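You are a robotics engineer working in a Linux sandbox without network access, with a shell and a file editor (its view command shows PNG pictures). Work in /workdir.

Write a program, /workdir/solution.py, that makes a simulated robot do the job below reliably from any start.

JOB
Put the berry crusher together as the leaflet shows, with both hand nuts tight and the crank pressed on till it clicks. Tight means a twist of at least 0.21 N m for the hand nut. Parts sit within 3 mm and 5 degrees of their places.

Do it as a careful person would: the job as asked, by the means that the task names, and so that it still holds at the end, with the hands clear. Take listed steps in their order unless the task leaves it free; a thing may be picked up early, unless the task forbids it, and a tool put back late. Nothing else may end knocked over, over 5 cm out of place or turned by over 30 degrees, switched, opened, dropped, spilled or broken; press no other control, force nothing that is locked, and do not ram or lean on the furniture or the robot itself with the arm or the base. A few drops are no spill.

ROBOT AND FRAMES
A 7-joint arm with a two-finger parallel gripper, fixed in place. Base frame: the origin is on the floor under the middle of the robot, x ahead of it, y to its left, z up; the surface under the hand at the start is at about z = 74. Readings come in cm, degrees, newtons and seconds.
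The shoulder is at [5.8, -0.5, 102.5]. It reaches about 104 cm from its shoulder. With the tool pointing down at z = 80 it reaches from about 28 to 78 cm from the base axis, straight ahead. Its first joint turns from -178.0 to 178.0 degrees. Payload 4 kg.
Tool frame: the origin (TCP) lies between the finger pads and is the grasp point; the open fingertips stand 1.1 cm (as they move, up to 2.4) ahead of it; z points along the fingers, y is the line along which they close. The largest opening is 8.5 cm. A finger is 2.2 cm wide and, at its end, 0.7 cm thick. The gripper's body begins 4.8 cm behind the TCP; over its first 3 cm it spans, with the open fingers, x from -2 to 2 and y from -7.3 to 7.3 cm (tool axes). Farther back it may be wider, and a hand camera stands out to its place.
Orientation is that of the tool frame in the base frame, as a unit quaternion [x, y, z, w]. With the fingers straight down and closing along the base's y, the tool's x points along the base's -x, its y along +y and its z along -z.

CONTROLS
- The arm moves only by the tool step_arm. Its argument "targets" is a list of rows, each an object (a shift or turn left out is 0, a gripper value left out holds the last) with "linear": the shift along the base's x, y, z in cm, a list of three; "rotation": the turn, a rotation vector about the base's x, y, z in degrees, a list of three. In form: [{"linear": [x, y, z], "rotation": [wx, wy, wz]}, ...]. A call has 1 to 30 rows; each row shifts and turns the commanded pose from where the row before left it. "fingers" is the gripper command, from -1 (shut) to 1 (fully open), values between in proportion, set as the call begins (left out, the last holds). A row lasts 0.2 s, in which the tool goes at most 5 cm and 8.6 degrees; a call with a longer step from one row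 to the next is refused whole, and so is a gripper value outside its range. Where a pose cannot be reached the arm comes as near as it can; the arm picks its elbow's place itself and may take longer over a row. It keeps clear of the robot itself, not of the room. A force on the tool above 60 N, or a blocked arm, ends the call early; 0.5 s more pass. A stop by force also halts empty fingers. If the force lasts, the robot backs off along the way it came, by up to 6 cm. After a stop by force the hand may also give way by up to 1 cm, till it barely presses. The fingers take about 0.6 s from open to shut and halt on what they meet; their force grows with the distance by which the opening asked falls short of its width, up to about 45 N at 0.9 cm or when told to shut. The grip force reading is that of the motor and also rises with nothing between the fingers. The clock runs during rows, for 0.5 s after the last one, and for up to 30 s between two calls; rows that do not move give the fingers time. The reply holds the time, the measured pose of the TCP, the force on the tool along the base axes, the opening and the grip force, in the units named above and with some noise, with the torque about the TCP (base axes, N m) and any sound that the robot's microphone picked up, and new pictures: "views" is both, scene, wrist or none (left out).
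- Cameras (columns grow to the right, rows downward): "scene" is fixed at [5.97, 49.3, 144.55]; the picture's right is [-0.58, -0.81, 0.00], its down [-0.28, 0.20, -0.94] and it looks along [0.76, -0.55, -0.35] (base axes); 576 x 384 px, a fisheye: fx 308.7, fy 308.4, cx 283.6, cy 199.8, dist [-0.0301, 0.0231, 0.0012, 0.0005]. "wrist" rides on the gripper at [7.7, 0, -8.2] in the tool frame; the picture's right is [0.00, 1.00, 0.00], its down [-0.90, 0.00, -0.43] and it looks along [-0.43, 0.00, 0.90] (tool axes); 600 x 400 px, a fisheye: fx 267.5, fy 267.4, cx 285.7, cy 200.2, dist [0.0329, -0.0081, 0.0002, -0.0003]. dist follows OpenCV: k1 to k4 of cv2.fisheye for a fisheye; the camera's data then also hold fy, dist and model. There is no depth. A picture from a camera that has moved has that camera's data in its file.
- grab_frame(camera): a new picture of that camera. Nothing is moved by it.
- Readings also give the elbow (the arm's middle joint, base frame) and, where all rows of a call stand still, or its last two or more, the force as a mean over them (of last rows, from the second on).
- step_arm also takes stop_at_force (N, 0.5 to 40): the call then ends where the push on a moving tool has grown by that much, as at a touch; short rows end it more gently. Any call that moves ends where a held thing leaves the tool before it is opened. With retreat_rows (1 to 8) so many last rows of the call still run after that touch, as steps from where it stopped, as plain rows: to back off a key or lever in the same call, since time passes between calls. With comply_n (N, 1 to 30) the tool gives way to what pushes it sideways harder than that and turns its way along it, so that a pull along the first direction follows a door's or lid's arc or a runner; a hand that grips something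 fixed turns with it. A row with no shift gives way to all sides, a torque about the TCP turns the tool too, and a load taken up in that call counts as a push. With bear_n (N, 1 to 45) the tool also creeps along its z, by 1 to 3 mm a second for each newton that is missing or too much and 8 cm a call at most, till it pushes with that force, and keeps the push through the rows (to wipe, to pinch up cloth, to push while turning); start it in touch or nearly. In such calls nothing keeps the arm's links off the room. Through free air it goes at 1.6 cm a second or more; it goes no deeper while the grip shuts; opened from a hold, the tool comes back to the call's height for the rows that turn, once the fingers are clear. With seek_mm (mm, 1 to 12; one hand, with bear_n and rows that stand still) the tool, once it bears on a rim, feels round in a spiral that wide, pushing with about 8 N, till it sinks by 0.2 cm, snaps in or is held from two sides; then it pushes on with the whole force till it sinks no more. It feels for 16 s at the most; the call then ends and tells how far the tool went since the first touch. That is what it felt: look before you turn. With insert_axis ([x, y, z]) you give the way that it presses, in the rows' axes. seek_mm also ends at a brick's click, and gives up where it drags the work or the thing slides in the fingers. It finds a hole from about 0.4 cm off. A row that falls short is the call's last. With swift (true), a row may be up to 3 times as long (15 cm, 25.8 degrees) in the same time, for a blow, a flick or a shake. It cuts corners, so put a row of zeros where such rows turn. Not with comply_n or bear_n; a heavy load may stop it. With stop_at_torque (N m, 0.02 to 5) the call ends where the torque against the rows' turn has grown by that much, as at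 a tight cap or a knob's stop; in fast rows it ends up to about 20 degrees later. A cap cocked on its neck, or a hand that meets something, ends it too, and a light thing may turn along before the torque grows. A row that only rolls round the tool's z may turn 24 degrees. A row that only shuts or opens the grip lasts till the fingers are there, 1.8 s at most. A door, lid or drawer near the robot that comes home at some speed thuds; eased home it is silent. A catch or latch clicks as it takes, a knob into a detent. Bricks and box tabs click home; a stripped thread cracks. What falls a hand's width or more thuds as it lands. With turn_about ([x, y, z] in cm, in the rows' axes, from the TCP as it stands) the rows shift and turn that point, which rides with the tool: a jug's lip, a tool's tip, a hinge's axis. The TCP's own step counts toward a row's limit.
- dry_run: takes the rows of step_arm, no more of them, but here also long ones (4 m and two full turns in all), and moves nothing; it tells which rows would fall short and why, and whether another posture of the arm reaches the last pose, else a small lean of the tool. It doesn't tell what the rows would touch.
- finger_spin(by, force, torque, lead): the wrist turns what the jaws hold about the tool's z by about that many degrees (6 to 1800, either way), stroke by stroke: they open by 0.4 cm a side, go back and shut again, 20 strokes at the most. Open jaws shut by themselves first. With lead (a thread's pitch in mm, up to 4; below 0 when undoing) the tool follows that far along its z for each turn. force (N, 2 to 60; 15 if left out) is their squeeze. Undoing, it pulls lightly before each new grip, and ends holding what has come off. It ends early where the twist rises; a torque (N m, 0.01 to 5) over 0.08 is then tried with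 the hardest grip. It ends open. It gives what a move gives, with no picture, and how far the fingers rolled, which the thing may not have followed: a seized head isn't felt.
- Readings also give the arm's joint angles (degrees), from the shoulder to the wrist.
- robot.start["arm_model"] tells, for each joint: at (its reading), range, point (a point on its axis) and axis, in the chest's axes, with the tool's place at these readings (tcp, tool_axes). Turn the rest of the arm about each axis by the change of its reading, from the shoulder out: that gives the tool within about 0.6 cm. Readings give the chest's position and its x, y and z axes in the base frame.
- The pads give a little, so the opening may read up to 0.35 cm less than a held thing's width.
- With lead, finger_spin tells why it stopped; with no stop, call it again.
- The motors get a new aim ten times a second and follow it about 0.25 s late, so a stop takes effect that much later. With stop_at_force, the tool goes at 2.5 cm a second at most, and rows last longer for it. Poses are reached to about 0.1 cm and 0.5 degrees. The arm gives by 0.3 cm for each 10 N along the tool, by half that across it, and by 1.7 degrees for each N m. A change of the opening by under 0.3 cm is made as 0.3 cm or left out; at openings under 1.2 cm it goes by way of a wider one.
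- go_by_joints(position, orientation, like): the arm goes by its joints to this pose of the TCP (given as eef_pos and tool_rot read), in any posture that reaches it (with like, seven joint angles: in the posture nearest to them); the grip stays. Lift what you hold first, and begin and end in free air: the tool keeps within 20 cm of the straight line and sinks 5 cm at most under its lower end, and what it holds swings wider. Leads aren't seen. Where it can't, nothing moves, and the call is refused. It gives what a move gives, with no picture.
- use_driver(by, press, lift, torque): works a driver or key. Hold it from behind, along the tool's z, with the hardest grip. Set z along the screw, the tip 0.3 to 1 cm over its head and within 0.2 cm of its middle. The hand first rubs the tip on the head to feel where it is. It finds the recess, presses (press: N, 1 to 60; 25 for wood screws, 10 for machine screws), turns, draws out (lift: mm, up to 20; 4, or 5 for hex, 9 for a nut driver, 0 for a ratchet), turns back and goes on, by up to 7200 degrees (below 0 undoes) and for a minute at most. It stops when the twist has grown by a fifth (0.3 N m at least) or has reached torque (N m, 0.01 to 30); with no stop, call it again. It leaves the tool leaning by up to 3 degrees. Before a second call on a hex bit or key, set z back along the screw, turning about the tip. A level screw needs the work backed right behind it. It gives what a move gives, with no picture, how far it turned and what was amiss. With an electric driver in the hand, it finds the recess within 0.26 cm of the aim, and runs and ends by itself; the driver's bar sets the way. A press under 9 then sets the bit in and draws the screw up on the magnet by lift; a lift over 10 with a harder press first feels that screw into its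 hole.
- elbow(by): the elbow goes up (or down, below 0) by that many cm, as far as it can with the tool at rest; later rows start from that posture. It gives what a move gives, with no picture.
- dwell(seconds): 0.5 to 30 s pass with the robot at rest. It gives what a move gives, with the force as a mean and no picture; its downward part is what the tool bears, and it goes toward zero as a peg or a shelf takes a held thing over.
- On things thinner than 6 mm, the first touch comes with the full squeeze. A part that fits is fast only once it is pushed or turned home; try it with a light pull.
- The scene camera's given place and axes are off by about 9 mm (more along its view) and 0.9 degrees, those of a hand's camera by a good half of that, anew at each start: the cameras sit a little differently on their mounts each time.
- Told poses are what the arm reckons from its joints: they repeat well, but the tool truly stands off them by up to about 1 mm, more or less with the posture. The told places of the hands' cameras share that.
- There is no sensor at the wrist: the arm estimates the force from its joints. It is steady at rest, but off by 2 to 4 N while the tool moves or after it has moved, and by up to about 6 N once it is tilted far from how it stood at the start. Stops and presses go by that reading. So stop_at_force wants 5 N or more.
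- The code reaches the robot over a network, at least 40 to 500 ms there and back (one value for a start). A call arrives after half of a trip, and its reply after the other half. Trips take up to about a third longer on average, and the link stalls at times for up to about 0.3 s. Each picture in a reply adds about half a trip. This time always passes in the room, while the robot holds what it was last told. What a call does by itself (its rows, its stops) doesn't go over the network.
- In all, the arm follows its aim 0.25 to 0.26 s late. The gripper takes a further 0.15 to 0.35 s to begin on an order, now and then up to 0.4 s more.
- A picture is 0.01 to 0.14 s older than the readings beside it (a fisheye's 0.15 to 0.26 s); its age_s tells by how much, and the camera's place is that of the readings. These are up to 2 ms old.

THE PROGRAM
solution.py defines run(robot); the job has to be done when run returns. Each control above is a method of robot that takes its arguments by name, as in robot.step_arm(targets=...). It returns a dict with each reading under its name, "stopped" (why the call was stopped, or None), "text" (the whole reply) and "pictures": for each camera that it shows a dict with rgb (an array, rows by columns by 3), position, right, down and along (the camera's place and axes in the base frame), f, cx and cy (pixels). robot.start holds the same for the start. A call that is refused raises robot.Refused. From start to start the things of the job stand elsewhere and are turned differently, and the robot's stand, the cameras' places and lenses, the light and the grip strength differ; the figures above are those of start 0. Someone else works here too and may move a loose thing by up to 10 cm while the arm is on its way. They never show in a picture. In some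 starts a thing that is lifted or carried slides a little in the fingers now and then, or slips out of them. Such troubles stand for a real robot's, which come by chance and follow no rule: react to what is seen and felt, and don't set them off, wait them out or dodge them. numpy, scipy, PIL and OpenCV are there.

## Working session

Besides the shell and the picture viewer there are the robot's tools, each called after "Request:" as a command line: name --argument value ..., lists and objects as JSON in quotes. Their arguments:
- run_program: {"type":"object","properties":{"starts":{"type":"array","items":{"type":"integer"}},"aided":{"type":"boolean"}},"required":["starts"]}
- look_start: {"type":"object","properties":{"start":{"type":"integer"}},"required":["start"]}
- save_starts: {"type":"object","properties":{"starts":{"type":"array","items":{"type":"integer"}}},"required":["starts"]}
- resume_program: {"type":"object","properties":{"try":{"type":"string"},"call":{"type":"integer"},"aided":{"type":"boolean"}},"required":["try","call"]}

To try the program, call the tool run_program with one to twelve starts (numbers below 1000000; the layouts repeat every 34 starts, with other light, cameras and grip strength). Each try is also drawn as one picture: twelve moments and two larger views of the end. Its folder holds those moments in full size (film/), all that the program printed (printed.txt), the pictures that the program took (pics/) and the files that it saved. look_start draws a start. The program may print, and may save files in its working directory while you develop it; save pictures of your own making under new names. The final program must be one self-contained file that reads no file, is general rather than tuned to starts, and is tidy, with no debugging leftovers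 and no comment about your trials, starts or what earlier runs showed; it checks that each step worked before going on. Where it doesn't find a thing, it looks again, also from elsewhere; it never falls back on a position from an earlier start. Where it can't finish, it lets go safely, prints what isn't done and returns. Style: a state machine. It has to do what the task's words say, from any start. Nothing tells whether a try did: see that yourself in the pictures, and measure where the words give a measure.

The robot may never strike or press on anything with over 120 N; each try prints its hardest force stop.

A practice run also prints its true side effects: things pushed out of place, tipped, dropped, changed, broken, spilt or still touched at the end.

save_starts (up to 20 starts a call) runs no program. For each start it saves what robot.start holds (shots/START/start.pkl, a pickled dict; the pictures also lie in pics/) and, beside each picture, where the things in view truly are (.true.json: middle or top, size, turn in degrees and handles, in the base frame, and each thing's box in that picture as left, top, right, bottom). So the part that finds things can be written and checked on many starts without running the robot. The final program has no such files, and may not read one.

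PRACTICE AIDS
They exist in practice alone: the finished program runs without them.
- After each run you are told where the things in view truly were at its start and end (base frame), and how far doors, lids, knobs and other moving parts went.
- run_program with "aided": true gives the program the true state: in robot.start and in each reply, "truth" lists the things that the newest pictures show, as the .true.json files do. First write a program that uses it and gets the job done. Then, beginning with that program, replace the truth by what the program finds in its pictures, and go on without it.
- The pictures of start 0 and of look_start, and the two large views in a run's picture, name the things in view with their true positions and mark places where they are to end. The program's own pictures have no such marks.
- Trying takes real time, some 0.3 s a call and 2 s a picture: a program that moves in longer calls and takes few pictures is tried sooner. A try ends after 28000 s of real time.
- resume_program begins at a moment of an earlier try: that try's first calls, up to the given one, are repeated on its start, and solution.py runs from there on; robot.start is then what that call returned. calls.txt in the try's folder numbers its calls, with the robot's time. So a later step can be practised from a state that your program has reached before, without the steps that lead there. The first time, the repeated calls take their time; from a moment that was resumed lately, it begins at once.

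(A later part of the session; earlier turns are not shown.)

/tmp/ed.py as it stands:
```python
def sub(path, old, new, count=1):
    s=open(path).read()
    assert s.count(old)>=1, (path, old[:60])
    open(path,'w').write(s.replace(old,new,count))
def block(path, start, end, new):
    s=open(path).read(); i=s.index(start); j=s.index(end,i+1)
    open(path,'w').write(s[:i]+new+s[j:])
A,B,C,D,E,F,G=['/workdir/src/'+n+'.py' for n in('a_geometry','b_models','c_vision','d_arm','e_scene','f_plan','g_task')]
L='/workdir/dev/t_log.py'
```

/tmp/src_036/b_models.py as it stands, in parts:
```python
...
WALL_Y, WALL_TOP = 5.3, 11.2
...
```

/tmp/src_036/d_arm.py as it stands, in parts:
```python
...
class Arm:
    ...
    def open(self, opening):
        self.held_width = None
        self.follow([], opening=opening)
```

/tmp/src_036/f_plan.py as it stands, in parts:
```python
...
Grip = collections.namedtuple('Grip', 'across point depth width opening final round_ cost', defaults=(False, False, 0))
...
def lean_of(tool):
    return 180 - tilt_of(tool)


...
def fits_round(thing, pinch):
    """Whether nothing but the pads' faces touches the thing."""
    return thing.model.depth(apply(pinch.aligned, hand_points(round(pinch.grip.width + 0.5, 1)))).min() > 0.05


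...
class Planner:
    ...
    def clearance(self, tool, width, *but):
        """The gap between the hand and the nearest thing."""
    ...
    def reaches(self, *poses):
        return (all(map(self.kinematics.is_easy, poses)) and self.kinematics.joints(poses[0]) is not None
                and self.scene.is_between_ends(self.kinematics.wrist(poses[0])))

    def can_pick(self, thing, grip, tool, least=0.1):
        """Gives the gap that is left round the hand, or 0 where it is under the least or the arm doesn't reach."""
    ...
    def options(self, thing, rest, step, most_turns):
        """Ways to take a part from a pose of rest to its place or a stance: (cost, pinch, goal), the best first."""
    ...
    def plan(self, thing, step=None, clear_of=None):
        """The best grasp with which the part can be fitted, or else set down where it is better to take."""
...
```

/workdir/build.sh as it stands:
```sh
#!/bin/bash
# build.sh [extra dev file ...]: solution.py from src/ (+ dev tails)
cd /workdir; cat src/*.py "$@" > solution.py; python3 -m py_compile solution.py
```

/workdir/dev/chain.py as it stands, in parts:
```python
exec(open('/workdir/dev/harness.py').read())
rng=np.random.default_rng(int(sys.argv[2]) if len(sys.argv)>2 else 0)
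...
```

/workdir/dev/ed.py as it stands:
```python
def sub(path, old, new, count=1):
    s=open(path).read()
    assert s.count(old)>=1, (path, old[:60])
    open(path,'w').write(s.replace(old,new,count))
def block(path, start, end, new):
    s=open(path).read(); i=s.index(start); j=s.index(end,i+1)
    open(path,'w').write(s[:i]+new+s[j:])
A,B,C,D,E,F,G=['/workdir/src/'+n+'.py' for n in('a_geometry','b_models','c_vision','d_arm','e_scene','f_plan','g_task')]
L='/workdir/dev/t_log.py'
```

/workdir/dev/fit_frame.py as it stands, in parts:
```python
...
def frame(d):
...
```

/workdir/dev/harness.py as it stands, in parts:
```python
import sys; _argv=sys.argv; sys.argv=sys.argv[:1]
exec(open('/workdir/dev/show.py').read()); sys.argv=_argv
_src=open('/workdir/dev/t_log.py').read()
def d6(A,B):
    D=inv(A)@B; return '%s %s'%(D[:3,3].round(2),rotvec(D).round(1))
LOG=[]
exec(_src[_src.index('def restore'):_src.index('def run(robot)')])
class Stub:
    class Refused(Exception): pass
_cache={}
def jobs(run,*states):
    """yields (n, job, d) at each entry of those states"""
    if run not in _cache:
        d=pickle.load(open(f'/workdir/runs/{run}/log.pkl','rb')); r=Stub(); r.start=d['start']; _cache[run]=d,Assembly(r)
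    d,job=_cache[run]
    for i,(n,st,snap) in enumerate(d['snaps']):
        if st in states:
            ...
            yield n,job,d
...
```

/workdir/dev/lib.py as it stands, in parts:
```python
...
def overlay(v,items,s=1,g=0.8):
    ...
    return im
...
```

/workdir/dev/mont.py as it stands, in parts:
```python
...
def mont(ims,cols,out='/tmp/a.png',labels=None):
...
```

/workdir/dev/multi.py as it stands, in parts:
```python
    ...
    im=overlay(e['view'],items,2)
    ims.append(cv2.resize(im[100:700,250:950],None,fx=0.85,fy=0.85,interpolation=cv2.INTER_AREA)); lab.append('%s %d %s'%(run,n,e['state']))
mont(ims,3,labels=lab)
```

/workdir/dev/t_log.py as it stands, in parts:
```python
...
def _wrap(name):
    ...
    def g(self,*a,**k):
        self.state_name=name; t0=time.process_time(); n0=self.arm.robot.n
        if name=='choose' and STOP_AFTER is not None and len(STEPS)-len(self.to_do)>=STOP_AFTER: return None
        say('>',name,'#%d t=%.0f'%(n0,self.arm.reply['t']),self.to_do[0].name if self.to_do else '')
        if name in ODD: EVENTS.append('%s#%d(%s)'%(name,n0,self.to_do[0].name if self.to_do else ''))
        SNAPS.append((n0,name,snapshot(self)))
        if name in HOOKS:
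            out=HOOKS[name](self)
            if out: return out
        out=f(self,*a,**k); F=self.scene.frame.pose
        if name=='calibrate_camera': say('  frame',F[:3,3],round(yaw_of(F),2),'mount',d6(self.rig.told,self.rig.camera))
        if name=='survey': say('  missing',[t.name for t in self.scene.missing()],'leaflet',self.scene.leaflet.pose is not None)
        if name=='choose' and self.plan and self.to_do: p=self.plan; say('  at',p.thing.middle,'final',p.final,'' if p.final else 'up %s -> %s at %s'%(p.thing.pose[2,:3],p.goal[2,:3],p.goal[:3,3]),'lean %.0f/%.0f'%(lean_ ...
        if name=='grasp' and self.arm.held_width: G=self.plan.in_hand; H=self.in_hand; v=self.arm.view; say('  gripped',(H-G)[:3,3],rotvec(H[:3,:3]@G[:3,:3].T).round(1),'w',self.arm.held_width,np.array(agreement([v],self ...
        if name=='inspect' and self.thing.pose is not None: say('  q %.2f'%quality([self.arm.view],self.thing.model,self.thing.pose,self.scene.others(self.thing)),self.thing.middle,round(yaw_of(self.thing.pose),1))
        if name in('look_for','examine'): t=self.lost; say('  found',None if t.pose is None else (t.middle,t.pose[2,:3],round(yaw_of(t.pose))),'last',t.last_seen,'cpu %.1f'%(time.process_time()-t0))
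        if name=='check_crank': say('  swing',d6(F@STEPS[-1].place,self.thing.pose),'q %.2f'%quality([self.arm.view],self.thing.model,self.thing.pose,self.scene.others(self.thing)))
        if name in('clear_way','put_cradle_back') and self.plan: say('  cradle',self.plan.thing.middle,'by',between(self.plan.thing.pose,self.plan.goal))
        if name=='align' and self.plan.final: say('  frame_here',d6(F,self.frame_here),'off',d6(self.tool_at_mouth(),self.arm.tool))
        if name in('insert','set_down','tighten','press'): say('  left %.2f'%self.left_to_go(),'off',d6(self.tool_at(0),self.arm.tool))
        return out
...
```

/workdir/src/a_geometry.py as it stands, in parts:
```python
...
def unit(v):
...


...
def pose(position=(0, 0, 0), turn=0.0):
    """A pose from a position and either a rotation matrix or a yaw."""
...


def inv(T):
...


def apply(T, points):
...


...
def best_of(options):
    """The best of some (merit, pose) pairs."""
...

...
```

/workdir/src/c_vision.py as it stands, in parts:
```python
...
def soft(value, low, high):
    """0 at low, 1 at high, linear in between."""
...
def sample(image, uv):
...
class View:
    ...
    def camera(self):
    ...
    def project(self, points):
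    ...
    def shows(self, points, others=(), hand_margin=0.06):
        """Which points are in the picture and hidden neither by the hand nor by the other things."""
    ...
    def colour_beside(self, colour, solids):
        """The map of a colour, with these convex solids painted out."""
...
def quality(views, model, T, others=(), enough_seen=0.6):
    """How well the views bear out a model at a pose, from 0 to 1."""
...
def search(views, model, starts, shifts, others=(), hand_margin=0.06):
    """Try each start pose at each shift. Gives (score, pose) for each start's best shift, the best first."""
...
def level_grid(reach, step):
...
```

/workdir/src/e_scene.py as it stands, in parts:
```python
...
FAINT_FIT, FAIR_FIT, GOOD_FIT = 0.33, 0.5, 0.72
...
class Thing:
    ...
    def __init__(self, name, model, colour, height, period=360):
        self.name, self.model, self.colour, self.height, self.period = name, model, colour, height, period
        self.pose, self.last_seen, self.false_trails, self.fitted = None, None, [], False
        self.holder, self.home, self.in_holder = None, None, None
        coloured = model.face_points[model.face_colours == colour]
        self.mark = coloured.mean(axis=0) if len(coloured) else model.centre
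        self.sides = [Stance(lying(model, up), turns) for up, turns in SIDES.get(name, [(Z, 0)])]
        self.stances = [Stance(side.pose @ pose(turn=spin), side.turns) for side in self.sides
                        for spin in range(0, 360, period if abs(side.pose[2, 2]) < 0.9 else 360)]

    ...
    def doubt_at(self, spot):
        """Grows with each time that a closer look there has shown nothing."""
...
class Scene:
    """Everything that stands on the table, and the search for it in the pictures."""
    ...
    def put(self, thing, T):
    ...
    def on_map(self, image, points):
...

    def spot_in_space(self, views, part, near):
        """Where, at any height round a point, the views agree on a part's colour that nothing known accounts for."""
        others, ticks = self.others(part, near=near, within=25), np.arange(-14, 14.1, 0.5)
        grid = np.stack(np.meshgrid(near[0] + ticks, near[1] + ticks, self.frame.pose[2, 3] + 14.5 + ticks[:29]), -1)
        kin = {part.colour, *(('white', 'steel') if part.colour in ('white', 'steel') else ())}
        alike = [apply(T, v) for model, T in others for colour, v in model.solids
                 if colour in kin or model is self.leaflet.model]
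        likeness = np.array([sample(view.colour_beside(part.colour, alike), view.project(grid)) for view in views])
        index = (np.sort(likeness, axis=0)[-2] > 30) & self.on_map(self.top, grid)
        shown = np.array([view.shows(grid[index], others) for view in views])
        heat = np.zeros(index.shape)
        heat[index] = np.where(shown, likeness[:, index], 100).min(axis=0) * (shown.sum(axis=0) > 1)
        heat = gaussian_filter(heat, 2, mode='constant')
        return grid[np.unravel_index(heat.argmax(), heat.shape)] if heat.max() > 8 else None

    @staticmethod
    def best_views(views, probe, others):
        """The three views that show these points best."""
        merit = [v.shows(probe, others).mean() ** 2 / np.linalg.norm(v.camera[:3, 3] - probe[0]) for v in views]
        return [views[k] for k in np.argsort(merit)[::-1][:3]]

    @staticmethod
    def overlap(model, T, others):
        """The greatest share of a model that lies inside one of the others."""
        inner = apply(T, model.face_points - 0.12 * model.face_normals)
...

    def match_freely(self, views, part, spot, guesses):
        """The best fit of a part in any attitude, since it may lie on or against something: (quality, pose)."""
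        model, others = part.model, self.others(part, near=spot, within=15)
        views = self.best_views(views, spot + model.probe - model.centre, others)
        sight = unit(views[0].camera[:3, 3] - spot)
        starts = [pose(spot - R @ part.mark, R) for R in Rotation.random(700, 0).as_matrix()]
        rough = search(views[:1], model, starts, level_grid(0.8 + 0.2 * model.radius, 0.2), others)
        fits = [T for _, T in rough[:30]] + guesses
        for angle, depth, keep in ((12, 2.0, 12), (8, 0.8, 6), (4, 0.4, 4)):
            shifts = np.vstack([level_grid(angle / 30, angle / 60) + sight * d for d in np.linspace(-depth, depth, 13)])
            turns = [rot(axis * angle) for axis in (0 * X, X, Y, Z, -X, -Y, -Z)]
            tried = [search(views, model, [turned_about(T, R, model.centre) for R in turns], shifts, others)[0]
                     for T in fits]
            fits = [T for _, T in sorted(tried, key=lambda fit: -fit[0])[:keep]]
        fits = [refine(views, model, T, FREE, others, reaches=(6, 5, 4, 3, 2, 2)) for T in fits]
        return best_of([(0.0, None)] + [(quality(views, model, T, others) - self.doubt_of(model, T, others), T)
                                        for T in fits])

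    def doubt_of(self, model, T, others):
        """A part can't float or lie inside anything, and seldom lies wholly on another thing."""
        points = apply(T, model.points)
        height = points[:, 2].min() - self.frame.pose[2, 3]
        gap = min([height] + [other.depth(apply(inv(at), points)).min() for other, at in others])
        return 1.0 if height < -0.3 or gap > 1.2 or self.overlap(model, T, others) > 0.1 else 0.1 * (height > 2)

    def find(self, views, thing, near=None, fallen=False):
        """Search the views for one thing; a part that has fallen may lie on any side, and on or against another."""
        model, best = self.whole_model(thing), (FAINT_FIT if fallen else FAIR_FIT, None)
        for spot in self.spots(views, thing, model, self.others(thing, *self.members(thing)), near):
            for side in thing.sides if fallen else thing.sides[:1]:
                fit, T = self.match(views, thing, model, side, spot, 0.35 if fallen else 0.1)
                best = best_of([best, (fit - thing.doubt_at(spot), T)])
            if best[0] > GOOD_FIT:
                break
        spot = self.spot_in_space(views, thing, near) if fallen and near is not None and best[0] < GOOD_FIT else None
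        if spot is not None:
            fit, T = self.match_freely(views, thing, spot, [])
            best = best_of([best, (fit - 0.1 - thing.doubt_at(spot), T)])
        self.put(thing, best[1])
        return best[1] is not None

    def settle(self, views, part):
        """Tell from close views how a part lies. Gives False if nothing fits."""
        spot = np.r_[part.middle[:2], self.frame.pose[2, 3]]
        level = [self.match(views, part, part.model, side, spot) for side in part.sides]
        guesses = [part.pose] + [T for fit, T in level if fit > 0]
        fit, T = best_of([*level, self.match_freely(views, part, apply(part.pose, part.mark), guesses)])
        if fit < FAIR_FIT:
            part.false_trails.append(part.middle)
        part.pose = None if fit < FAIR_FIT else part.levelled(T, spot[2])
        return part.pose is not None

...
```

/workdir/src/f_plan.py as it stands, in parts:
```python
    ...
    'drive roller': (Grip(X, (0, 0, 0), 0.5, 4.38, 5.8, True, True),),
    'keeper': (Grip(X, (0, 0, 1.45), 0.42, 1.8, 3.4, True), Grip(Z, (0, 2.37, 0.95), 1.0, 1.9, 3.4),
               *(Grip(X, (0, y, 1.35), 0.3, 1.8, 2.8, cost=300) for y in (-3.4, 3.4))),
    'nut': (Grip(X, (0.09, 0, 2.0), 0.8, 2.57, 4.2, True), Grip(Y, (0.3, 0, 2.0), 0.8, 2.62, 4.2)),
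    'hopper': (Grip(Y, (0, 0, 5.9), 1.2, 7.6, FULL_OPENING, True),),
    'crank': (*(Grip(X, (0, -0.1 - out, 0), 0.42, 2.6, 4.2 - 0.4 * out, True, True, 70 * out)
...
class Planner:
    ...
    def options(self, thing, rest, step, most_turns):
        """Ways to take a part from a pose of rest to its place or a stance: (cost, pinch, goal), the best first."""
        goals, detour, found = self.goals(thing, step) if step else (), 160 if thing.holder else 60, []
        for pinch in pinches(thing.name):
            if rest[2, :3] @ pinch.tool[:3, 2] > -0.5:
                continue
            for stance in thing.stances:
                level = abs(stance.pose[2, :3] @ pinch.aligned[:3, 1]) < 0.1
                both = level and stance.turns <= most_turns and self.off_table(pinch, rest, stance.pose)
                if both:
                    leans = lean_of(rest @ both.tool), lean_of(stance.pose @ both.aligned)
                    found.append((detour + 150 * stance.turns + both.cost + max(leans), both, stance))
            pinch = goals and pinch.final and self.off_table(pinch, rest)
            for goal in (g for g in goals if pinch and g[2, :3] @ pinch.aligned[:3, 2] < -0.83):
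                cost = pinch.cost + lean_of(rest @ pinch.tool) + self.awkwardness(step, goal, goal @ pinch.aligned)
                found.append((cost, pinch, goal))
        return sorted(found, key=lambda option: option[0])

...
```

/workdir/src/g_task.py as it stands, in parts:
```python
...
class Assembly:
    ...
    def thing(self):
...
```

View /tmp/a.png

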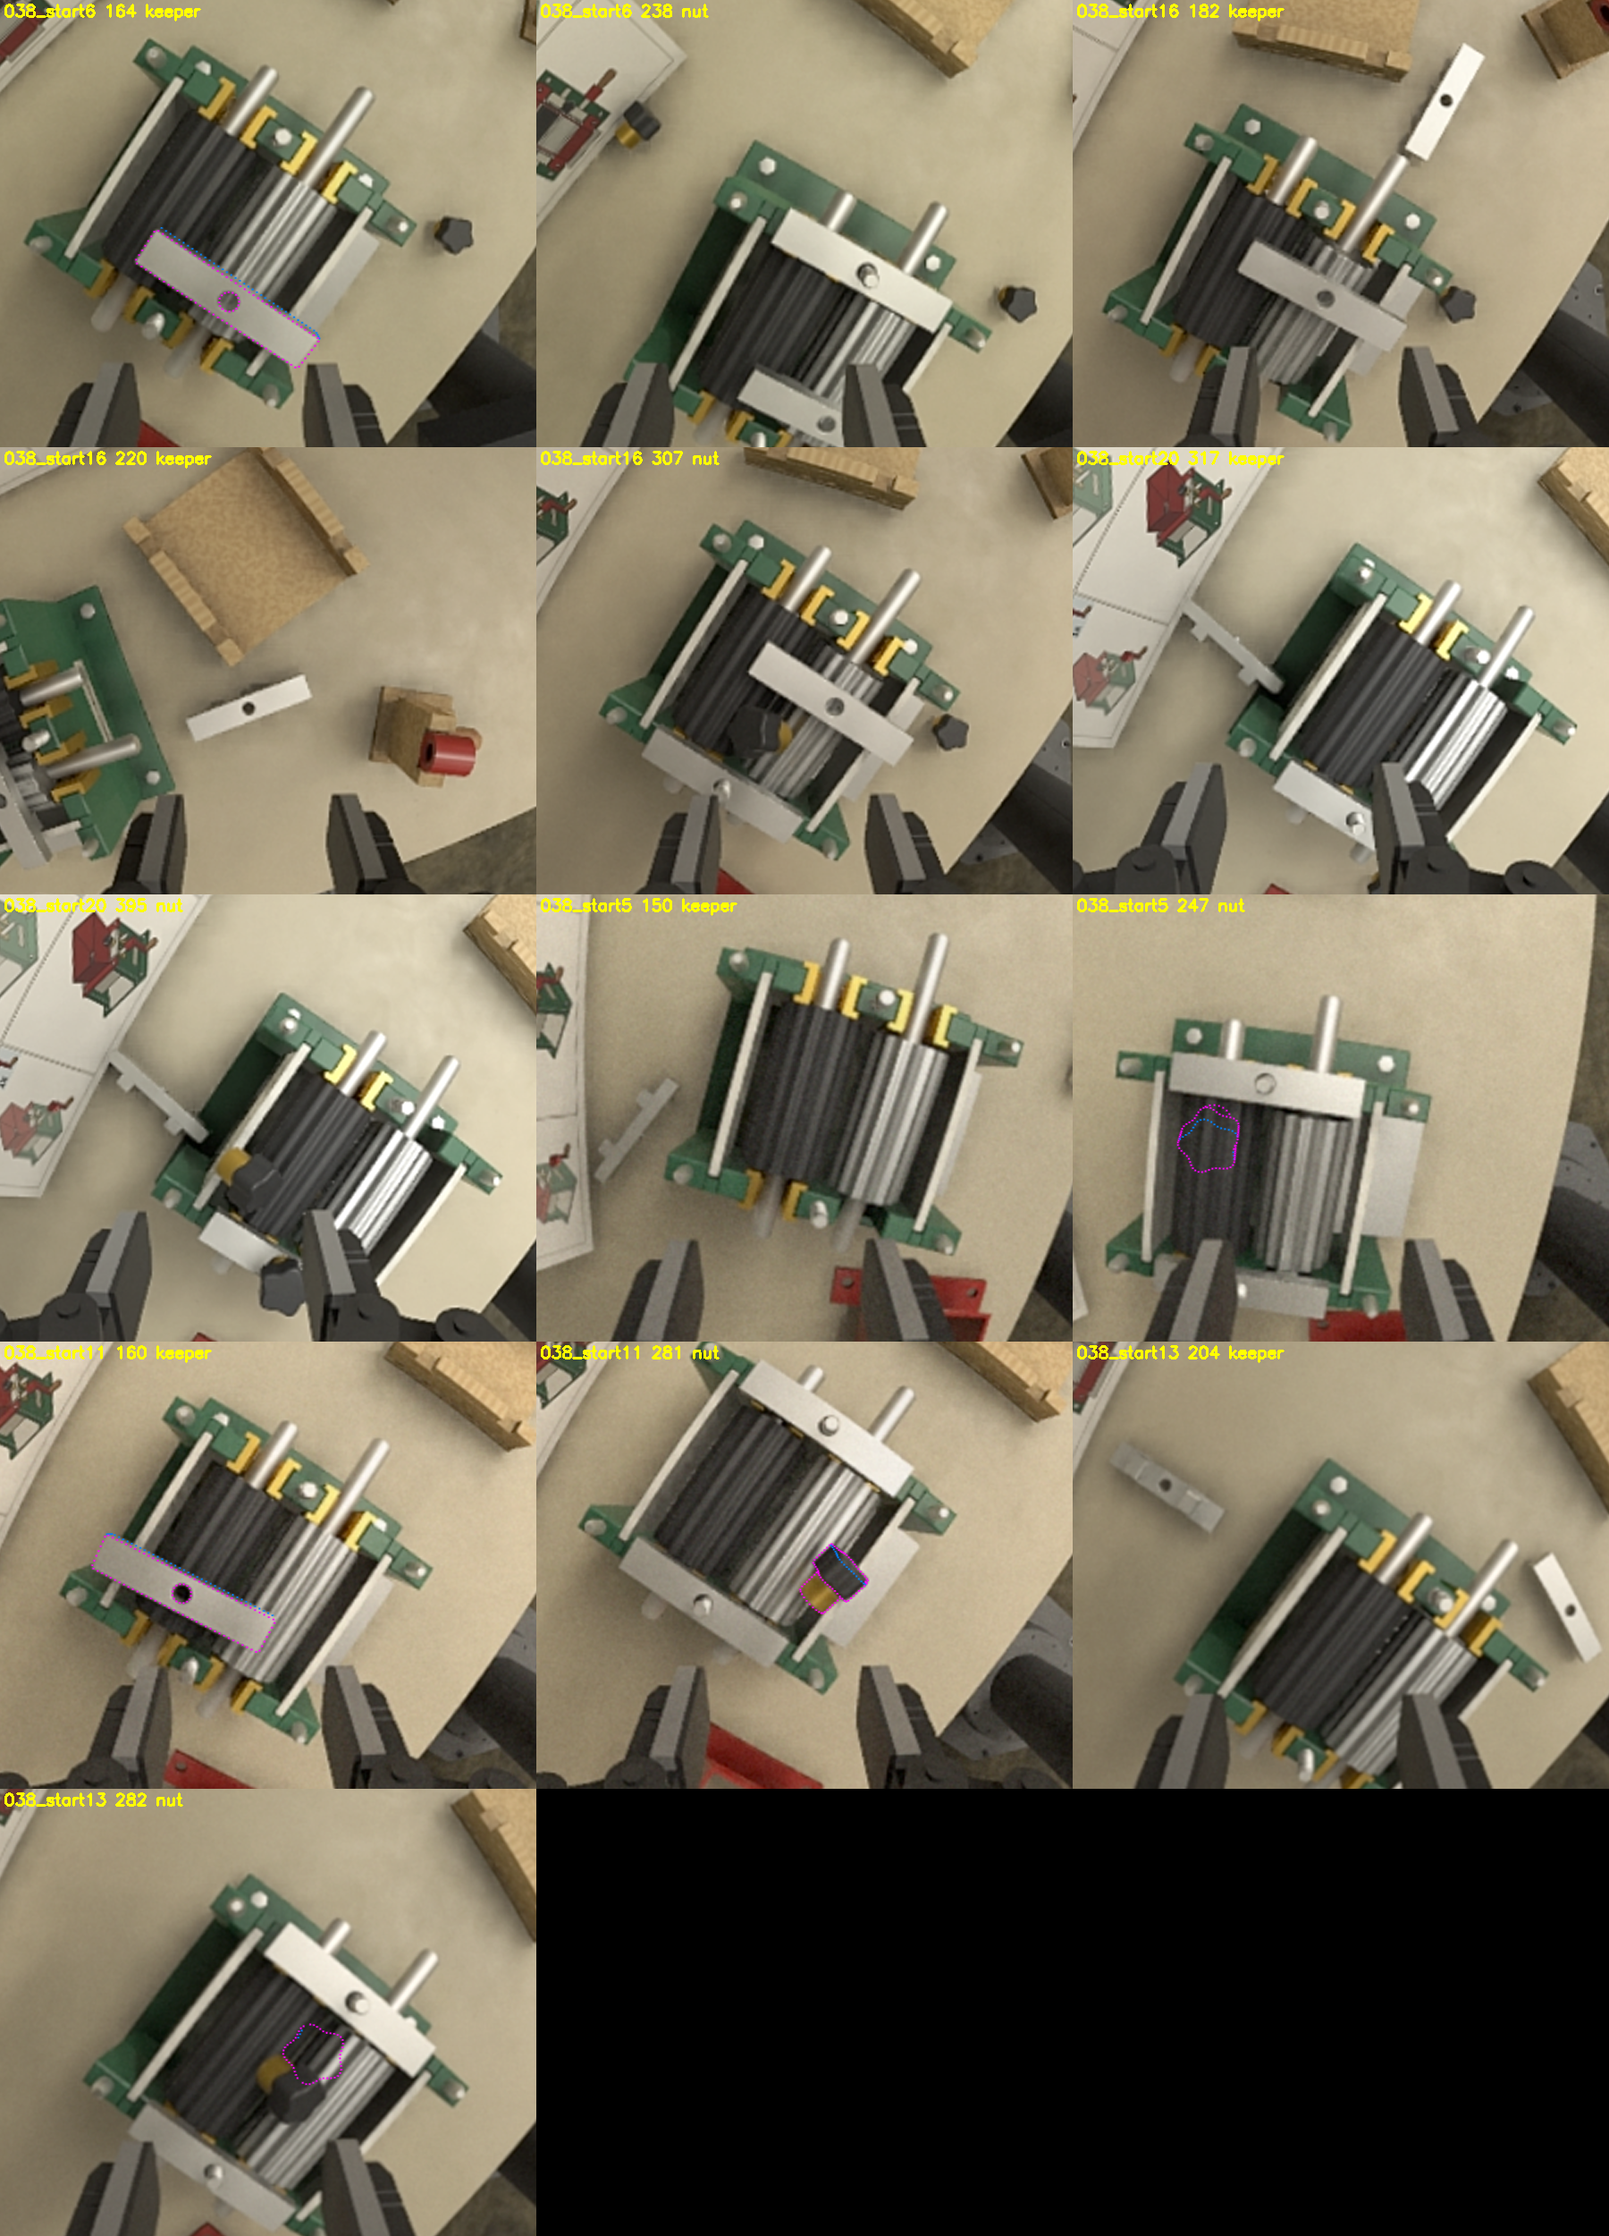

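```bash
cd /workdir; cp -r src /tmp/src_038; python3 - <<'EOF'
exec(open('/workdir/dev/ed.py').read())
sub(E,"""        coloured = model.face_points[model.face_colours == colour]
        self.mark = coloured.mean(axis=0) if len(coloured) else model.centre
""","")
block(E,"    def spot_in_space(","    @staticmethod\n    def best_views",'''    def spot_in_space(self, views, part, colour, near):
        """Where, at any height round a point, the views agree on a colour that nothing known accounts for; or None."""
        others, ticks = self.others(part, near=near, within=25), np.arange(-14, 14.1, 0.5)
        grid = np.stack(np.meshgrid(near[0] + ticks, near[1] + ticks, self.frame.pose[2, 3] + 14.5 + ticks[:29]), -1)
        alike = [apply(T, v) for model, T in others for c, v in model.solids
                 if c == colour or model is self.leaflet.model]
        likeness = np.array([sample(view.colour_beside(colour, alike), view.project(grid)) for view in views])
        index = (np.sort(likeness, axis=0)[-2] > 30) & self.on_map(self.top, grid)
        shown = np.array([view.shows(grid[index], others) for view in views])
        heat = np.zeros(index.shape)
        heat[index] = np.where(shown, likeness[:, index], 100).min(axis=0) * (shown.sum(axis=0) > 1)
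        heat = gaussian_filter(heat, 2, mode='constant')
        return grid[np.unravel_index(heat.argmax(), heat.shape)] if heat.max() > 4 else None

    def guesses_at(self, views, part, spot, mark):
        """Rough fits of a part in any attitude, with that point of its own near a spot."""
        model, others = part.model, self.others(part, near=spot, within=15)
        view = self.best_views(views, spot + model.probe - model.centre, others)[0]
        starts = [pose(spot - R @ mark, R) for R in Rotation.random(700, 0).as_matrix()]
        return [T for _, T in search([view], model, starts, level_grid(0.8 + 0.2 * model.radius, 0.2), others)[:30]]

    def leads(self, views, part, near):
        """Sets of rough fits of a fallen part: where one of its colours shows, and on top of the frame."""
        for colour in np.unique(part.model.face_colours):
            spot = self.spot_in_space(views, part, colour, near)
            if spot is not None:
                mark = part.model.face_points[part.model.face_colours == colour].mean(axis=0)
                yield self.guesses_at(views, part, spot, mark)
        if np.linalg.norm((near - self.frame.middle)[:2]) < 14:
            starts = [self.frame.pose @ pose(WALL_TOP * Z, yaw) @ side.pose
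                      for side in part.sides for yaw in range(0, 360, 10)]
            yield [T for view in views for _, T in search([view], part.model, starts, level_grid(7, 0.2))[:15]]

''')
block(E,"    def match_freely(","        for angle, depth, keep",'''    def match_freely(self, views, part, fits, most_overlap):
        """The best that comes of rough fits of a part, which may lie on or against something: (quality, pose)."""
        model, spot = part.model, apply(fits[0], part.model.centre)
        others = self.others(part, near=spot, within=15)
        views = self.best_views(views, spot + model.probe - model.centre, others)
        sight = unit(views[0].camera[:3, 3] - spot)
''')
sub(E,"""        return best_of([(0.0, None)] + [(quality(views, model, T, others) - self.doubt_of(model, T, others), T)
                                        for T in fits])
""","""        return best_of([(0.0, None)] + [(quality(views, model, T, others) - self.doubt_of(model, T, others), T)
                                        for T in fits if self.overlap(model, T, others) < most_overlap])
""")
sub(E,"""        \"\"\"A part can't float or lie inside anything, and seldom lies wholly on another thing.\"\"\"""","""        \"\"\"A part can't float or sink into the table, and seldom lies wholly on another thing.\"\"\"""")
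sub(E,"return 1.0 if height < -0.3 or gap > 1.2 or self.overlap(model, T, others) > 0.1 else 0.1 * (height > 2)","return 1.0 if height < -0.3 or gap > 1.2 else 0.1 * (height > 2)")
block(E,"        spot = self.spot_in_space(views, thing, near) if","        self.put(thing, best[1])",'''        for guesses in self.leads(views, thing, near) if fallen and near is not None and best[0] < GOOD_FIT else ():
            fit, T = self.match_freely(views, thing, guesses, 0.2)
            if T is not None:
                best = best_of([best, (fit - 0.1 - thing.doubt_at(apply(T, model.centre)), T)])
''')
sub(E,"""        guesses = [part.pose] + [T for fit, T in level if fit > 0]
        fit, T = best_of([*level, self.match_freely(views, part, apply(part.pose, part.mark), guesses)])
""","""        guesses = [part.pose, *self.guesses_at(views, part, part.middle, part.model.centre)]
        fit, T = best_of([*level, self.match_freely(views, part, guesses + [T for fit, T in level if fit > 0], 0.12)])
""")
EOF
./build.sh dev/t_log.py; cat > /tmp/t8.py <<'EOF'
exec(open('/workdir/dev/harness.py').read())
import gc
ims=[];lab=[]
for run in ('038_start6','038_start16','038_start20','038_start5','038_start11','038_start13'):
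  prev=None
  for n,job,d in jobs(run,'dropped','look_for'):
    st=[s for m,s,_ in d['snaps'] if m==n]
    if 'dropped' in st and 'look_for' not in st: prev=n; continue
    if prev is None: continue
    prev=None
    sc=job.scene; t=job.lost; views=[job.pics(1),job.pics(2)]; F=sc.frame.pose; t0=time.time()
    if t.name not in ('keeper','nut'): continue
    out=[]
    for g in sc.leads(views,t,t.last_seen):
        fit,T=sc.match_freely(views,t,g,0.2); out.append((round(fit,2),None if T is None else (apply(inv(F)@T,t.model.centre).round(1),round(sc.overlap(t.model,T,sc.others(t)),2))))
    t1=time.time()-t0
    sc.find(views,t,t.last_seen,fallen=True); T=t.pose
    print(run,n,t.name,out,'=>',None if T is None else apply(inv(F)@T,t.model.centre).round(1),'%.0f'%t1,flush=True)
    im=overlay(views[0],[(t.model,T)] if T is not None else [],2); ims.append(cv2.resize(im[100:600,300:900],None,fx=.7,fy=.7,interpolation=cv2.INTER_AREA)); lab.append('%s %d %s'%(run,n,t.name))
  _cache.clear(); gc.collect()
mont(ims,4,labels=lab)
EOF
timeout 570 python3 /tmp/t8.py
```

```text
038_start6 164 keeper [(np.float64(0.45), (array([ 5.1,  0.1, 10.3]), np.float64(0.19))), (np.float64(0.82), (array([-2.2,  2.2, 11.9]), np.float64(0.01)))] => [-2.2  2.2 11.9] 17
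038_start6 238 nut [(np.float64(0.58), (array([ 0.2,  0.2, 11.8]), np.float64(0.06))), (np.float64(0.91), (array([16. , -5.4,  1.5]), np.float64(0.0))), (np.float64(0.62), (array([ 0.2,  0.2, 11.3]), np.float64(0.12)))] => [16.1 -5.5  1.2] 23
038_start16 182 keeper [(np.float64(0.55), (array([ 4.5, -0.7, 11.4]), np.float64(0.17))), (np.float64(0.83), (array([-2.4, -1.5, 11.4]), np.float64(0.14)))] => [-2.4 -1.5 11.4] 19
038_start16 220 keeper [(np.float64(0.96), (array([ -4.1, -16.2,   1. ]), np.float64(0.0)))] => [ -4.1 -16.2   0.9] 6
038_start16 307 nut [(0.0, None), (np.float64(0.68), (array([ 0.6,  2.1, 11.9]), np.float64(0.16)))] => [ 0.6  2.1 11.9] 15
038_start20 317 keeper [(np.float64(0.9), (array([11.7,  3.1,  1.4]), np.float64(0.02))), (np.float64(0.76), (array([-1. ,  0.1, 12.8]), np.float64(0.0)))] => [11.8  3.   0.9] 21
038_start20 395 nut [(np.float64(0.5), (array([-1.2, -0.6, 12.7]), np.float64(0.02))), (np.float64(0.79), (array([ 4.4,  2. , 12.3]), np.float64(0.0))), (0.0, None)] => [ 4.4  2.  12.3] 20
038_start5 150 keeper [(np.float64(0.89), (array([13.2,  5.9,  1. ]), np.float64(0.0))), (np.float64(0.65), (array([-1.5, -0.7, 12.3]), np.float64(0.1)))] => [13.   6.   0.9] 16
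038_start5 247 nut [(0.0, None), (0.0, None)] => [-13.8  14.3   1.2] 13
038_start11 160 keeper [(np.float64(0.55), (array([ 3.6,  2.2, 11.7]), np.float64(0.11))), (np.float64(0.8), (array([ 2.3,  2. , 11.7]), np.float64(0.06)))] => [ 2.3  2.  11.7] 16
038_start11 281 nut [(np.float64(0.72), (array([-4.6,  0.8, 12.3]), np.float64(0.0))), (np.float64(0.72), (array([-4.5,  0.8, 12.3]), np.float64(0.0))), (np.float64(0.73), (array([-4.5,  0.8, 12.4]), np.float64(0.0)))] => [-4.5  0.8 12.4] 18
038_start13 204 keeper [(np.float64(0.9), (array([16.6, -0.5,  0.8]), np.float64(0.0))), (0.0, None)] => [16.5 -0.5  0.9] 15
038_start13 282 nut [(np.float64(0.81), (array([-0. , -0.3, 12.1]), np.float64(0.01))), (np.float64(0.81), (array([-0. , -0.4, 12.1]), np.float64(0.01))), (0.0, None)] => [-0.  -0.3 12.1] 20
```

```bash
cd /workdir; grep -n "class Model" -A75 src/a_geometry.py | sed -n 1,110p; python3 - <<'EOF'
exec(open('/workdir/dev/ed.py').read())
sub(E,"def match_freely(self, views, part, fits, most_overlap):","def match_freely(self, views, part, fits):")
sub(E,"for T in fits if self.overlap(model, T, others) < most_overlap])","for T in fits])")
sub(E,"A part can't float or sink into the table,","A part can't float or lie inside anything,")
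sub(E,"""        return 1.0 if height < -0.3 or gap > 1.2 else 0.1 * (height > 2)""","""        sunk = soft(self.overlap(model, T, others), 0.05, 0.25)
        return 1.0 if height < -0.3 or gap > 1.2 else 0.1 * (height > 2) + sunk ** 2""")
sub(E,"self.match_freely(views, thing, guesses, 0.2)","self.match_freely(views, thing, guesses)")
sub(E,"if fit > 0], 0.12)])","if fit > 0])])")
sub(E,"""                mark = part.model.face_points[part.model.face_colours == colour].mean(axis=0)
                yield self.guesses_at(views, part, spot, mark)""","""                yield self.guesses_at(views, part, spot, part.model.mark(colour))""")
sub(E,"""        guesses = [part.pose, *self.guesses_at(views, part, part.middle, part.model.centre)]""","""        mark = part.model.mark(part.colour)
        guesses = [part.pose, *self.guesses_at(views, part, apply(part.pose, mark), mark)]""")
EOF
```

```text
114:class Model:
115-    """A union of coloured convex solids, with sample points on its edges and faces."""
116-
117-    def __init__(self, solids, holes=(), step=0.25, least=1, polished=False):
118-        self.solids, self.polished = solids, polished
119-        self.vertices = np.vstack([v for _, v in solids])
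120-        self.centre = (self.vertices.min(0) + self.vertices.max(0)) / 2
121-        self.radius = np.linalg.norm(self.vertices - self.centre, axis=1).max()
122-        self.planes, edges, faces, first = [], [], [], 0
123-        for colour, v in solids:
124-            hull = ConvexHull(v)
125-            equations = hull.equations
126-            _, keep = np.unique(equations.round(4) + 0.0, axis=0, return_index=True)
127-            self.planes.append(equations[keep])
128-            for f, corners in enumerate(hull.simplices):
129-                faces += self._face_samples(v[corners], equations[f, :3], colour, 1.6 * step)
130-                for k, g in enumerate(hull.neighbors[f]):
131-                    if g > f and equations[f, :3] @ equations[g, :3] < 0.9999:
132-                        i, j = np.delete(corners, k)
133-                        count = max(least, round(np.linalg.norm(v[i] - v[j]) / step))
134-                        edges += [(first + i, first + j, (n + 0.5) / count, *equations[f, :3], *equations[g, :3])
135-                                  for n in range(count)]
136-            first += len(v)
137-        self.first_plane = np.cumsum([0] + [len(p) for p in self.planes[:-1]])
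138-        self.planes = np.vstack(self.planes)
139-        self._keep_outer_edges(np.array(edges))
140-        for centre, normal, radius in holes:
141-            self._add_hole(np.array(centre, float), np.array(normal, float), radius)
142-        points, normals = np.array([f[0] for f in faces]), np.array([f[1] for f in faces])
143-        outer = ~self.contains(points + 0.02 * normals)
144-        self.face_points, self.face_normals = points[outer], normals[outer]
145-        self.face_colours = np.array([f[2] for f in faces])[outer]
146-        self.probe = self.face_points[::len(self.face_points) // 30 + 1]
147-
148-    @staticmethod
149-    def _face_samples(triangle, normal, colour, step):
150-        a, b, c = triangle
151-        rng = np.random.default_rng(int(abs(triangle.sum() + normal @ [1, 2, 3]) * 1e4))
152-        count = int(np.linalg.norm(np.cross(b - a, c - a)) / 2 / step ** 2 + rng.random())
153-        return [(w @ triangle, normal, colour) for w in rng.dirichlet([1, 1, 1], count)]
154-
155-    def _keep_outer_edges(self, edges):
156-        a, b = self.vertices[edges[:, 0].astype(int)], self.vertices[edges[:, 1].astype(int)]
157-        points, n1, n2 = a + (b - a) * edges[:, 2:3], edges[:, 3:6], edges[:, 6:9]
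158-        keep = ~(self.contains(points + 0.03 * n1 - 0.005 * n2) | self.contains(points + 0.03 * n2 - 0.005 * n1))
159-        self.edge_ends = edges[keep, :3]
160-        self.points, self.tangents = points[keep], unit(b - a)[keep]
161-        self.n1, self.n2 = n1[keep], n2[keep]
162-        self.sharp = np.sum(self.n1 * self.n2, axis=1) < 0.6
163-
164-    def _add_hole(self, centre, normal, radius, count=16):
165-        u = unit(np.cross(normal, [0.3, 0.5, 0.8]))
166-        angles = np.arange(count)[:, None] * 2 * math.pi / count
167-        radial = np.cos(angles) * u + np.sin(angles) * np.cross(normal, u)
168-        self.points = np.vstack([self.points, centre + radius * radial])
169-        self.tangents = np.vstack([self.tangents, np.cross(normal, radial)])
170-        self.n1 = np.vstack([self.n1, np.tile(normal, (count, 1))])
171-        self.n2 = np.vstack([self.n2, np.tile(-normal * 1e-3, (count, 1))])
172-        self.sharp = np.r_[self.sharp, np.ones(count, bool)]
173-
174-    def depth(self, points):
175-        """Roughly the signed distance to the model, below zero inside."""
176-        side = points @ self.planes[:, :3].T + self.planes[:, 3]
177-        return np.maximum.reduceat(side, self.first_plane, axis=1).min(axis=1)
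178-
179-    def contains(self, points):
180-        return self.depth(points) < 0
181-
182-    def hides(self, points, eye, grow=-0.004):
183-        """Which of the lines from the points to the eye pass through the model."""
184-        line = eye - points
185-        share = np.clip(np.sum((self.centre - points) * line, axis=1) / np.sum(line * line, axis=1), 0, 1)
186-        hidden = np.linalg.norm(points + share[:, None] * line - self.centre, axis=1) < self.radius + abs(grow)
187-        if hidden.any():
188-            start = (points[hidden] @ self.planes[:, :3].T + self.planes[:, 3] - grow).astype(np.float32)
189-            slope = (self.planes[:, :3] @ eye + self.planes[:, 3] - grow).astype(np.float32) - start
```

```bash
cd /workdir; python3 - <<'EOF'
exec(open('/workdir/dev/ed.py').read())
sub(A,"""    def depth(self, points):
        \"\"\"Roughly""","""    def mark(self, colour):
        \"\"\"The middle of the faces that have this colour.\"\"\"
        return self.face_points[self.face_colours == colour].mean(axis=0)

    def depth(self, points):
        \"\"\"Roughly""")
sub(F,"""    'keeper': (Grip(X, (0, 0, 1.45), 0.42, 1.8, 3.4, True), Grip(Z, (0, 2.37, 0.95), 1.0, 1.9, 3.4),
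""","""    'keeper': (Grip(X, (0, 0, 1.45), 0.42, 1.8, 3.4, True),
               *(Grip(Z, (0, y, 0.95), 1.0, 1.9, 3.4) for y in (-2.37, 2.37)),
               Grip(Z, (0, 0, 1.35), 0.6, 1.1, 2.6, cost=150),
""")
sub(F,"""Grip(Y, (0.3, 0, 2.0), 0.8, 2.62, 4.2)),""","""Grip(Y, (0.3, 0, 2.0), 0.8, 2.62, 4.2),
            Grip(Z, (0, 0, 1.3), 0.6, 2.6, 4.0, cost=150)),""")
sub(F,"@ pinch.aligned[:3, 1]) < 0.1","@ pinch.aligned[:3, 1]) < 0.25")
EOF
./build.sh dev/t_log.py; cat > /tmp/t9.py <<'EOF'
exec(open('/workdir/dev/harness.py').read())
for run,want in (('038_start6',(266,273,280)),('038_start20',(65,73,322,330))):
  for n,job,d in jobs(run,'choose'):
    if n not in want: continue
    sc=job.scene; t=job.lost; F=sc.frame.pose; t0=time.time()
    if t.pose is None: continue
    cost,p=job.planner.plan(t,job.step)
    print(run,n,t.name,apply(inv(F),t.middle).round(1),(inv(F)@t.pose)[:3,:3].round(2).tolist(),'leaflet',(inv(F)@sc.leaflet.pose)[:2,3].round(1),'cost',cost,None if p is None else (p.grip,'lean %.0f'%lean_of(p.pick),p.goal[2,:3].round(2),apply(inv(F),p.goal[:3,3]).round(1)),'%.0fs'%(time.time()-t0))
    if p is None:
        opts=job.planner.options(t,inv(job.planner.table)@t.pose,job.step,t.turns); seen=set(); rows=[]
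        for c,pinch,goal in opts:
            if id(pinch) in seen: continue
            seen.add(id(pinch)); tool=t.pose@pinch.tool
            rows.append((round(job.planner.clearance(tool,pinch.grip.opening,t),2),fits_round(t,pinch),job.planner.can_pick(t,pinch.grip,tool),job.planner.reaches(tool),round(lean_of(tool)),tuple(pinch.grip.across),pinch.grip.point))
        print(len(rows)); 
        for r in sorted(rows,key=lambda r:-r[0])[:8]: print('   ',r)
EOF
python3 /tmp/t9.py
```

```text
038_start6 266 nut [16.1 -5.5  1.2] [[-0.56, 0.76, -0.33], [0.23, -0.24, -0.94], [-0.8, -0.6, -0.04]] leaflet [21.5  8.8] cost 419.50035421021244 (Grip(across=array([0., 0., 1.]), point=(0, 0, 1.3), depth=0.6, width=2.6, opening=4.0, final=False, round_=False, cost=150), 'lean 4', array([-0.79, -0.57,  0.24]), array([ 9.5, 12.9,  0.8])) 2s
038_start6 273 nut [16.1 -5.5  1.2] [[-0.53, 0.78, -0.33], [0.23, -0.24, -0.94], [-0.82, -0.58, -0.05]] leaflet [21.5  8.8] cost 417.4757939430677 (Grip(across=array([0., 0., 1.]), point=(0, 0, 1.3), depth=0.6, width=2.6, opening=4.0, final=False, round_=False, cost=150), 'lean 13', array([-0.79, -0.57,  0.24]), array([ 9.4, 19.1,  0.8])) 2s
038_start6 280 nut [16.1 -5.5  1.4] [[0.03, -0.95, -0.3], [0.04, 0.3, -0.95], [1.0, 0.02, 0.05]] leaflet [21.5  8.8] cost 406.41709925814337 (Grip(across=array([0., 0., 1.]), point=(0, 0, 1.3), depth=0.6, width=2.6, opening=4.0, final=False, round_=False, cost=150), 'lean 19', array([0.97, 0.  , 0.24]), array([ 9.4, 19.1,  0.8])) 3s
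038_start20 65 bearing [-3.   1.9  4.4] [[0.19, 0.6, 0.78], [0.0, 0.79, -0.61], [-0.98, 0.12, 0.15]] leaflet [16.  -6.2] cost inf None 3s
708
    (np.float64(-0.02), np.True_, 0.0, False, 31, (np.float64(0.0), np.float64(0.0), np.float64(1.0)), (0, 0, 1.71))
    (np.float64(-0.08), np.True_, 0.0, False, 34, (np.float64(0.0), np.float64(0.0), np.float64(1.0)), (0, 0, 1.71))
    (np.float64(-0.08), np.True_, 0.0, False, 34, (np.float64(0.0), np.float64(0.0), np.float64(1.0)), (0, 0, 1.71))
    (np.float64(-0.14), np.True_, 0.0, False, 31, (np.float64(0.0), np.float64(0.0), np.float64(1.0)), (0, 0, 1.71))
    (np.float64(-0.16), np.True_, 0.0, False, 40, (np.float64(0.0), np.float64(0.0), np.float64(1.0)), (0, 0, 1.71))
    (np.float64(-0.18), np.True_, 0.0, False, 32, (np.float64(0.0), np.float64(0.0), np.float64(1.0)), (0, 0, 1.71))
    (np.float64(-0.21), np.True_, 0.0, np.True_, 25, (np.float64(0.0), np.float64(0.0), np.float64(1.0)), (0, 0, 1.71))
    (np.float64(-0.21), np.True_, 0.0, np.True_, 25, (np.float64(0.0), np.float64(0.0), np.float64(1.0)), (0, 0, 1.71))
038_start20 73 bearing [-3.   1.9  4.3] [[-0.19, -0.6, 0.78], [0.0, -0.79, -0.61], [0.98, -0.12, 0.16]] leaflet [16.  -6.2] cost inf None 1s
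704
    (np.float64(-0.02), np.True_, 0.0, False, 31, (np.float64(0.0), np.float64(0.0), np.float64(1.0)), (0, 0, 1.71))
    (np.float64(-0.09), np.True_, 0.0, False, 31, (np.float64(0.0), np.float64(0.0), np.float64(1.0)), (0, 0, 1.71))
    (np.float64(-0.1), np.True_, 0.0, False, 34, (np.float64(0.0), np.float64(0.0), np.float64(1.0)), (0, 0, 1.71))
    (np.float64(-0.1), np.True_, 0.0, False, 34, (np.float64(0.0), np.float64(0.0), np.float64(1.0)), (0, 0, 1.71))
    (np.float64(-0.15), np.True_, 0.0, False, 40, (np.float64(0.0), np.float64(0.0), np.float64(1.0)), (0, 0, 1.71))
    (np.float64(-0.18), np.True_, 0.0, False, 32, (np.float64(0.0), np.float64(0.0), np.float64(1.0)), (0, 0, 1.71))
    (np.float64(-0.18), np.True_, 0.0, np.True_, 25, (np.float64(0.0), np.float64(0.0), np.float64(1.0)), (0, 0, 1.71))
    (np.float64(-0.18), np.True_, 0.0, np.True_, 25, (np.float64(0.0), np.float64(0.0), np.float64(1.0)), (0, 0, 1.71))
038_start20 322 keeper [11.7  2.9  1.5] [[0.11, -0.99, -0.13], [0.02, 0.13, -0.99], [0.99, 0.1, 0.03]] leaflet [16.  -6.2] cost inf None 1s
728
    (np.float64(0.44), np.True_, 0.0, False, 18, (np.float64(0.0), np.float64(0.0), np.float64(1.0)), (0, 2.37, 0.95))
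    (np.float64(0.42), np.True_, 0.0, False, 24, (np.float64(0.0), np.float64(0.0), np.float64(1.0)), (0, 2.37, 0.95))
    (np.float64(0.36), np.True_, 0.0, False, 13, (np.float64(0.0), np.float64(0.0), np.float64(1.0)), (0, 0, 1.35))
    (np.float64(0.3), np.True_, 0.0, False, 20, (np.float64(0.0), np.float64(0.0), np.float64(1.0)), (0, 2.37, 0.95))
    (np.float64(0.27), np.True_, 0.0, False, 19, (np.float64(0.0), np.float64(0.0), np.float64(1.0)), (0, 2.37, 0.95))
    (np.float64(0.25), np.True_, 0.0, False, 12, (np.float64(0.0), np.float64(0.0), np.float64(1.0)), (0, 2.37, 0.95))
    (np.float64(0.24), np.True_, 0.0, False, 25, (np.float64(0.0), np.float64(0.0), np.float64(1.0)), (0, 2.37, 0.95))
    (np.float64(0.19), np.True_, 0.0, False, 13, (np.float64(0.0), np.float64(0.0), np.float64(1.0)), (0, 2.37, 0.95))
038_start20 330 keeper [11.7  3.   1.5] [[0.11, -0.99, -0.13], [0.0, 0.13, -0.99], [0.99, 0.11, 0.02]] leaflet [16.  -6.2] cost inf None 1s
728
    (np.float64(0.41), np.True_, 0.0, False, 24, (np.float64(0.0), np.float64(0.0), np.float64(1.0)), (0, 2.37, 0.95))
    (np.float64(0.4), np.True_, 0.0, False, 18, (np.float64(0.0), np.float64(0.0), np.float64(1.0)), (0, 2.37, 0.95))
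    (np.float64(0.35), np.True_, 0.0, False, 14, (np.float64(0.0), np.float64(0.0), np.float64(1.0)), (0, 0, 1.35))
    (np.float64(0.3), np.True_, 0.0, False, 20, (np.float64(0.0), np.float64(0.0), np.float64(1.0)), (0, 2.37, 0.95))
    (np.float64(0.25), np.True_, 0.0, False, 12, (np.float64(0.0), np.float64(0.0), np.float64(1.0)), (0, 2.37, 0.95))
    (np.float64(0.24), np.True_, 0.0, False, 19, (np.float64(0.0), np.float64(0.0), np.float64(1.0)), (0, 2.37, 0.95))
    (np.float64(0.23), np.True_, 0.0, False, 25, (np.float64(0.0), np.float64(0.0), np.float64(1.0)), (0, 2.37, 0.95))
    (np.float64(0.2), np.True_, 0.0, False, 19, (np.float64(0.0), np.float64(0.0), np.float64(1.0)), (0, 2.37, 0.95))
```

```bash
cd /workdir
./build.sh dev/t_log.py
```

```text
(no output)
```

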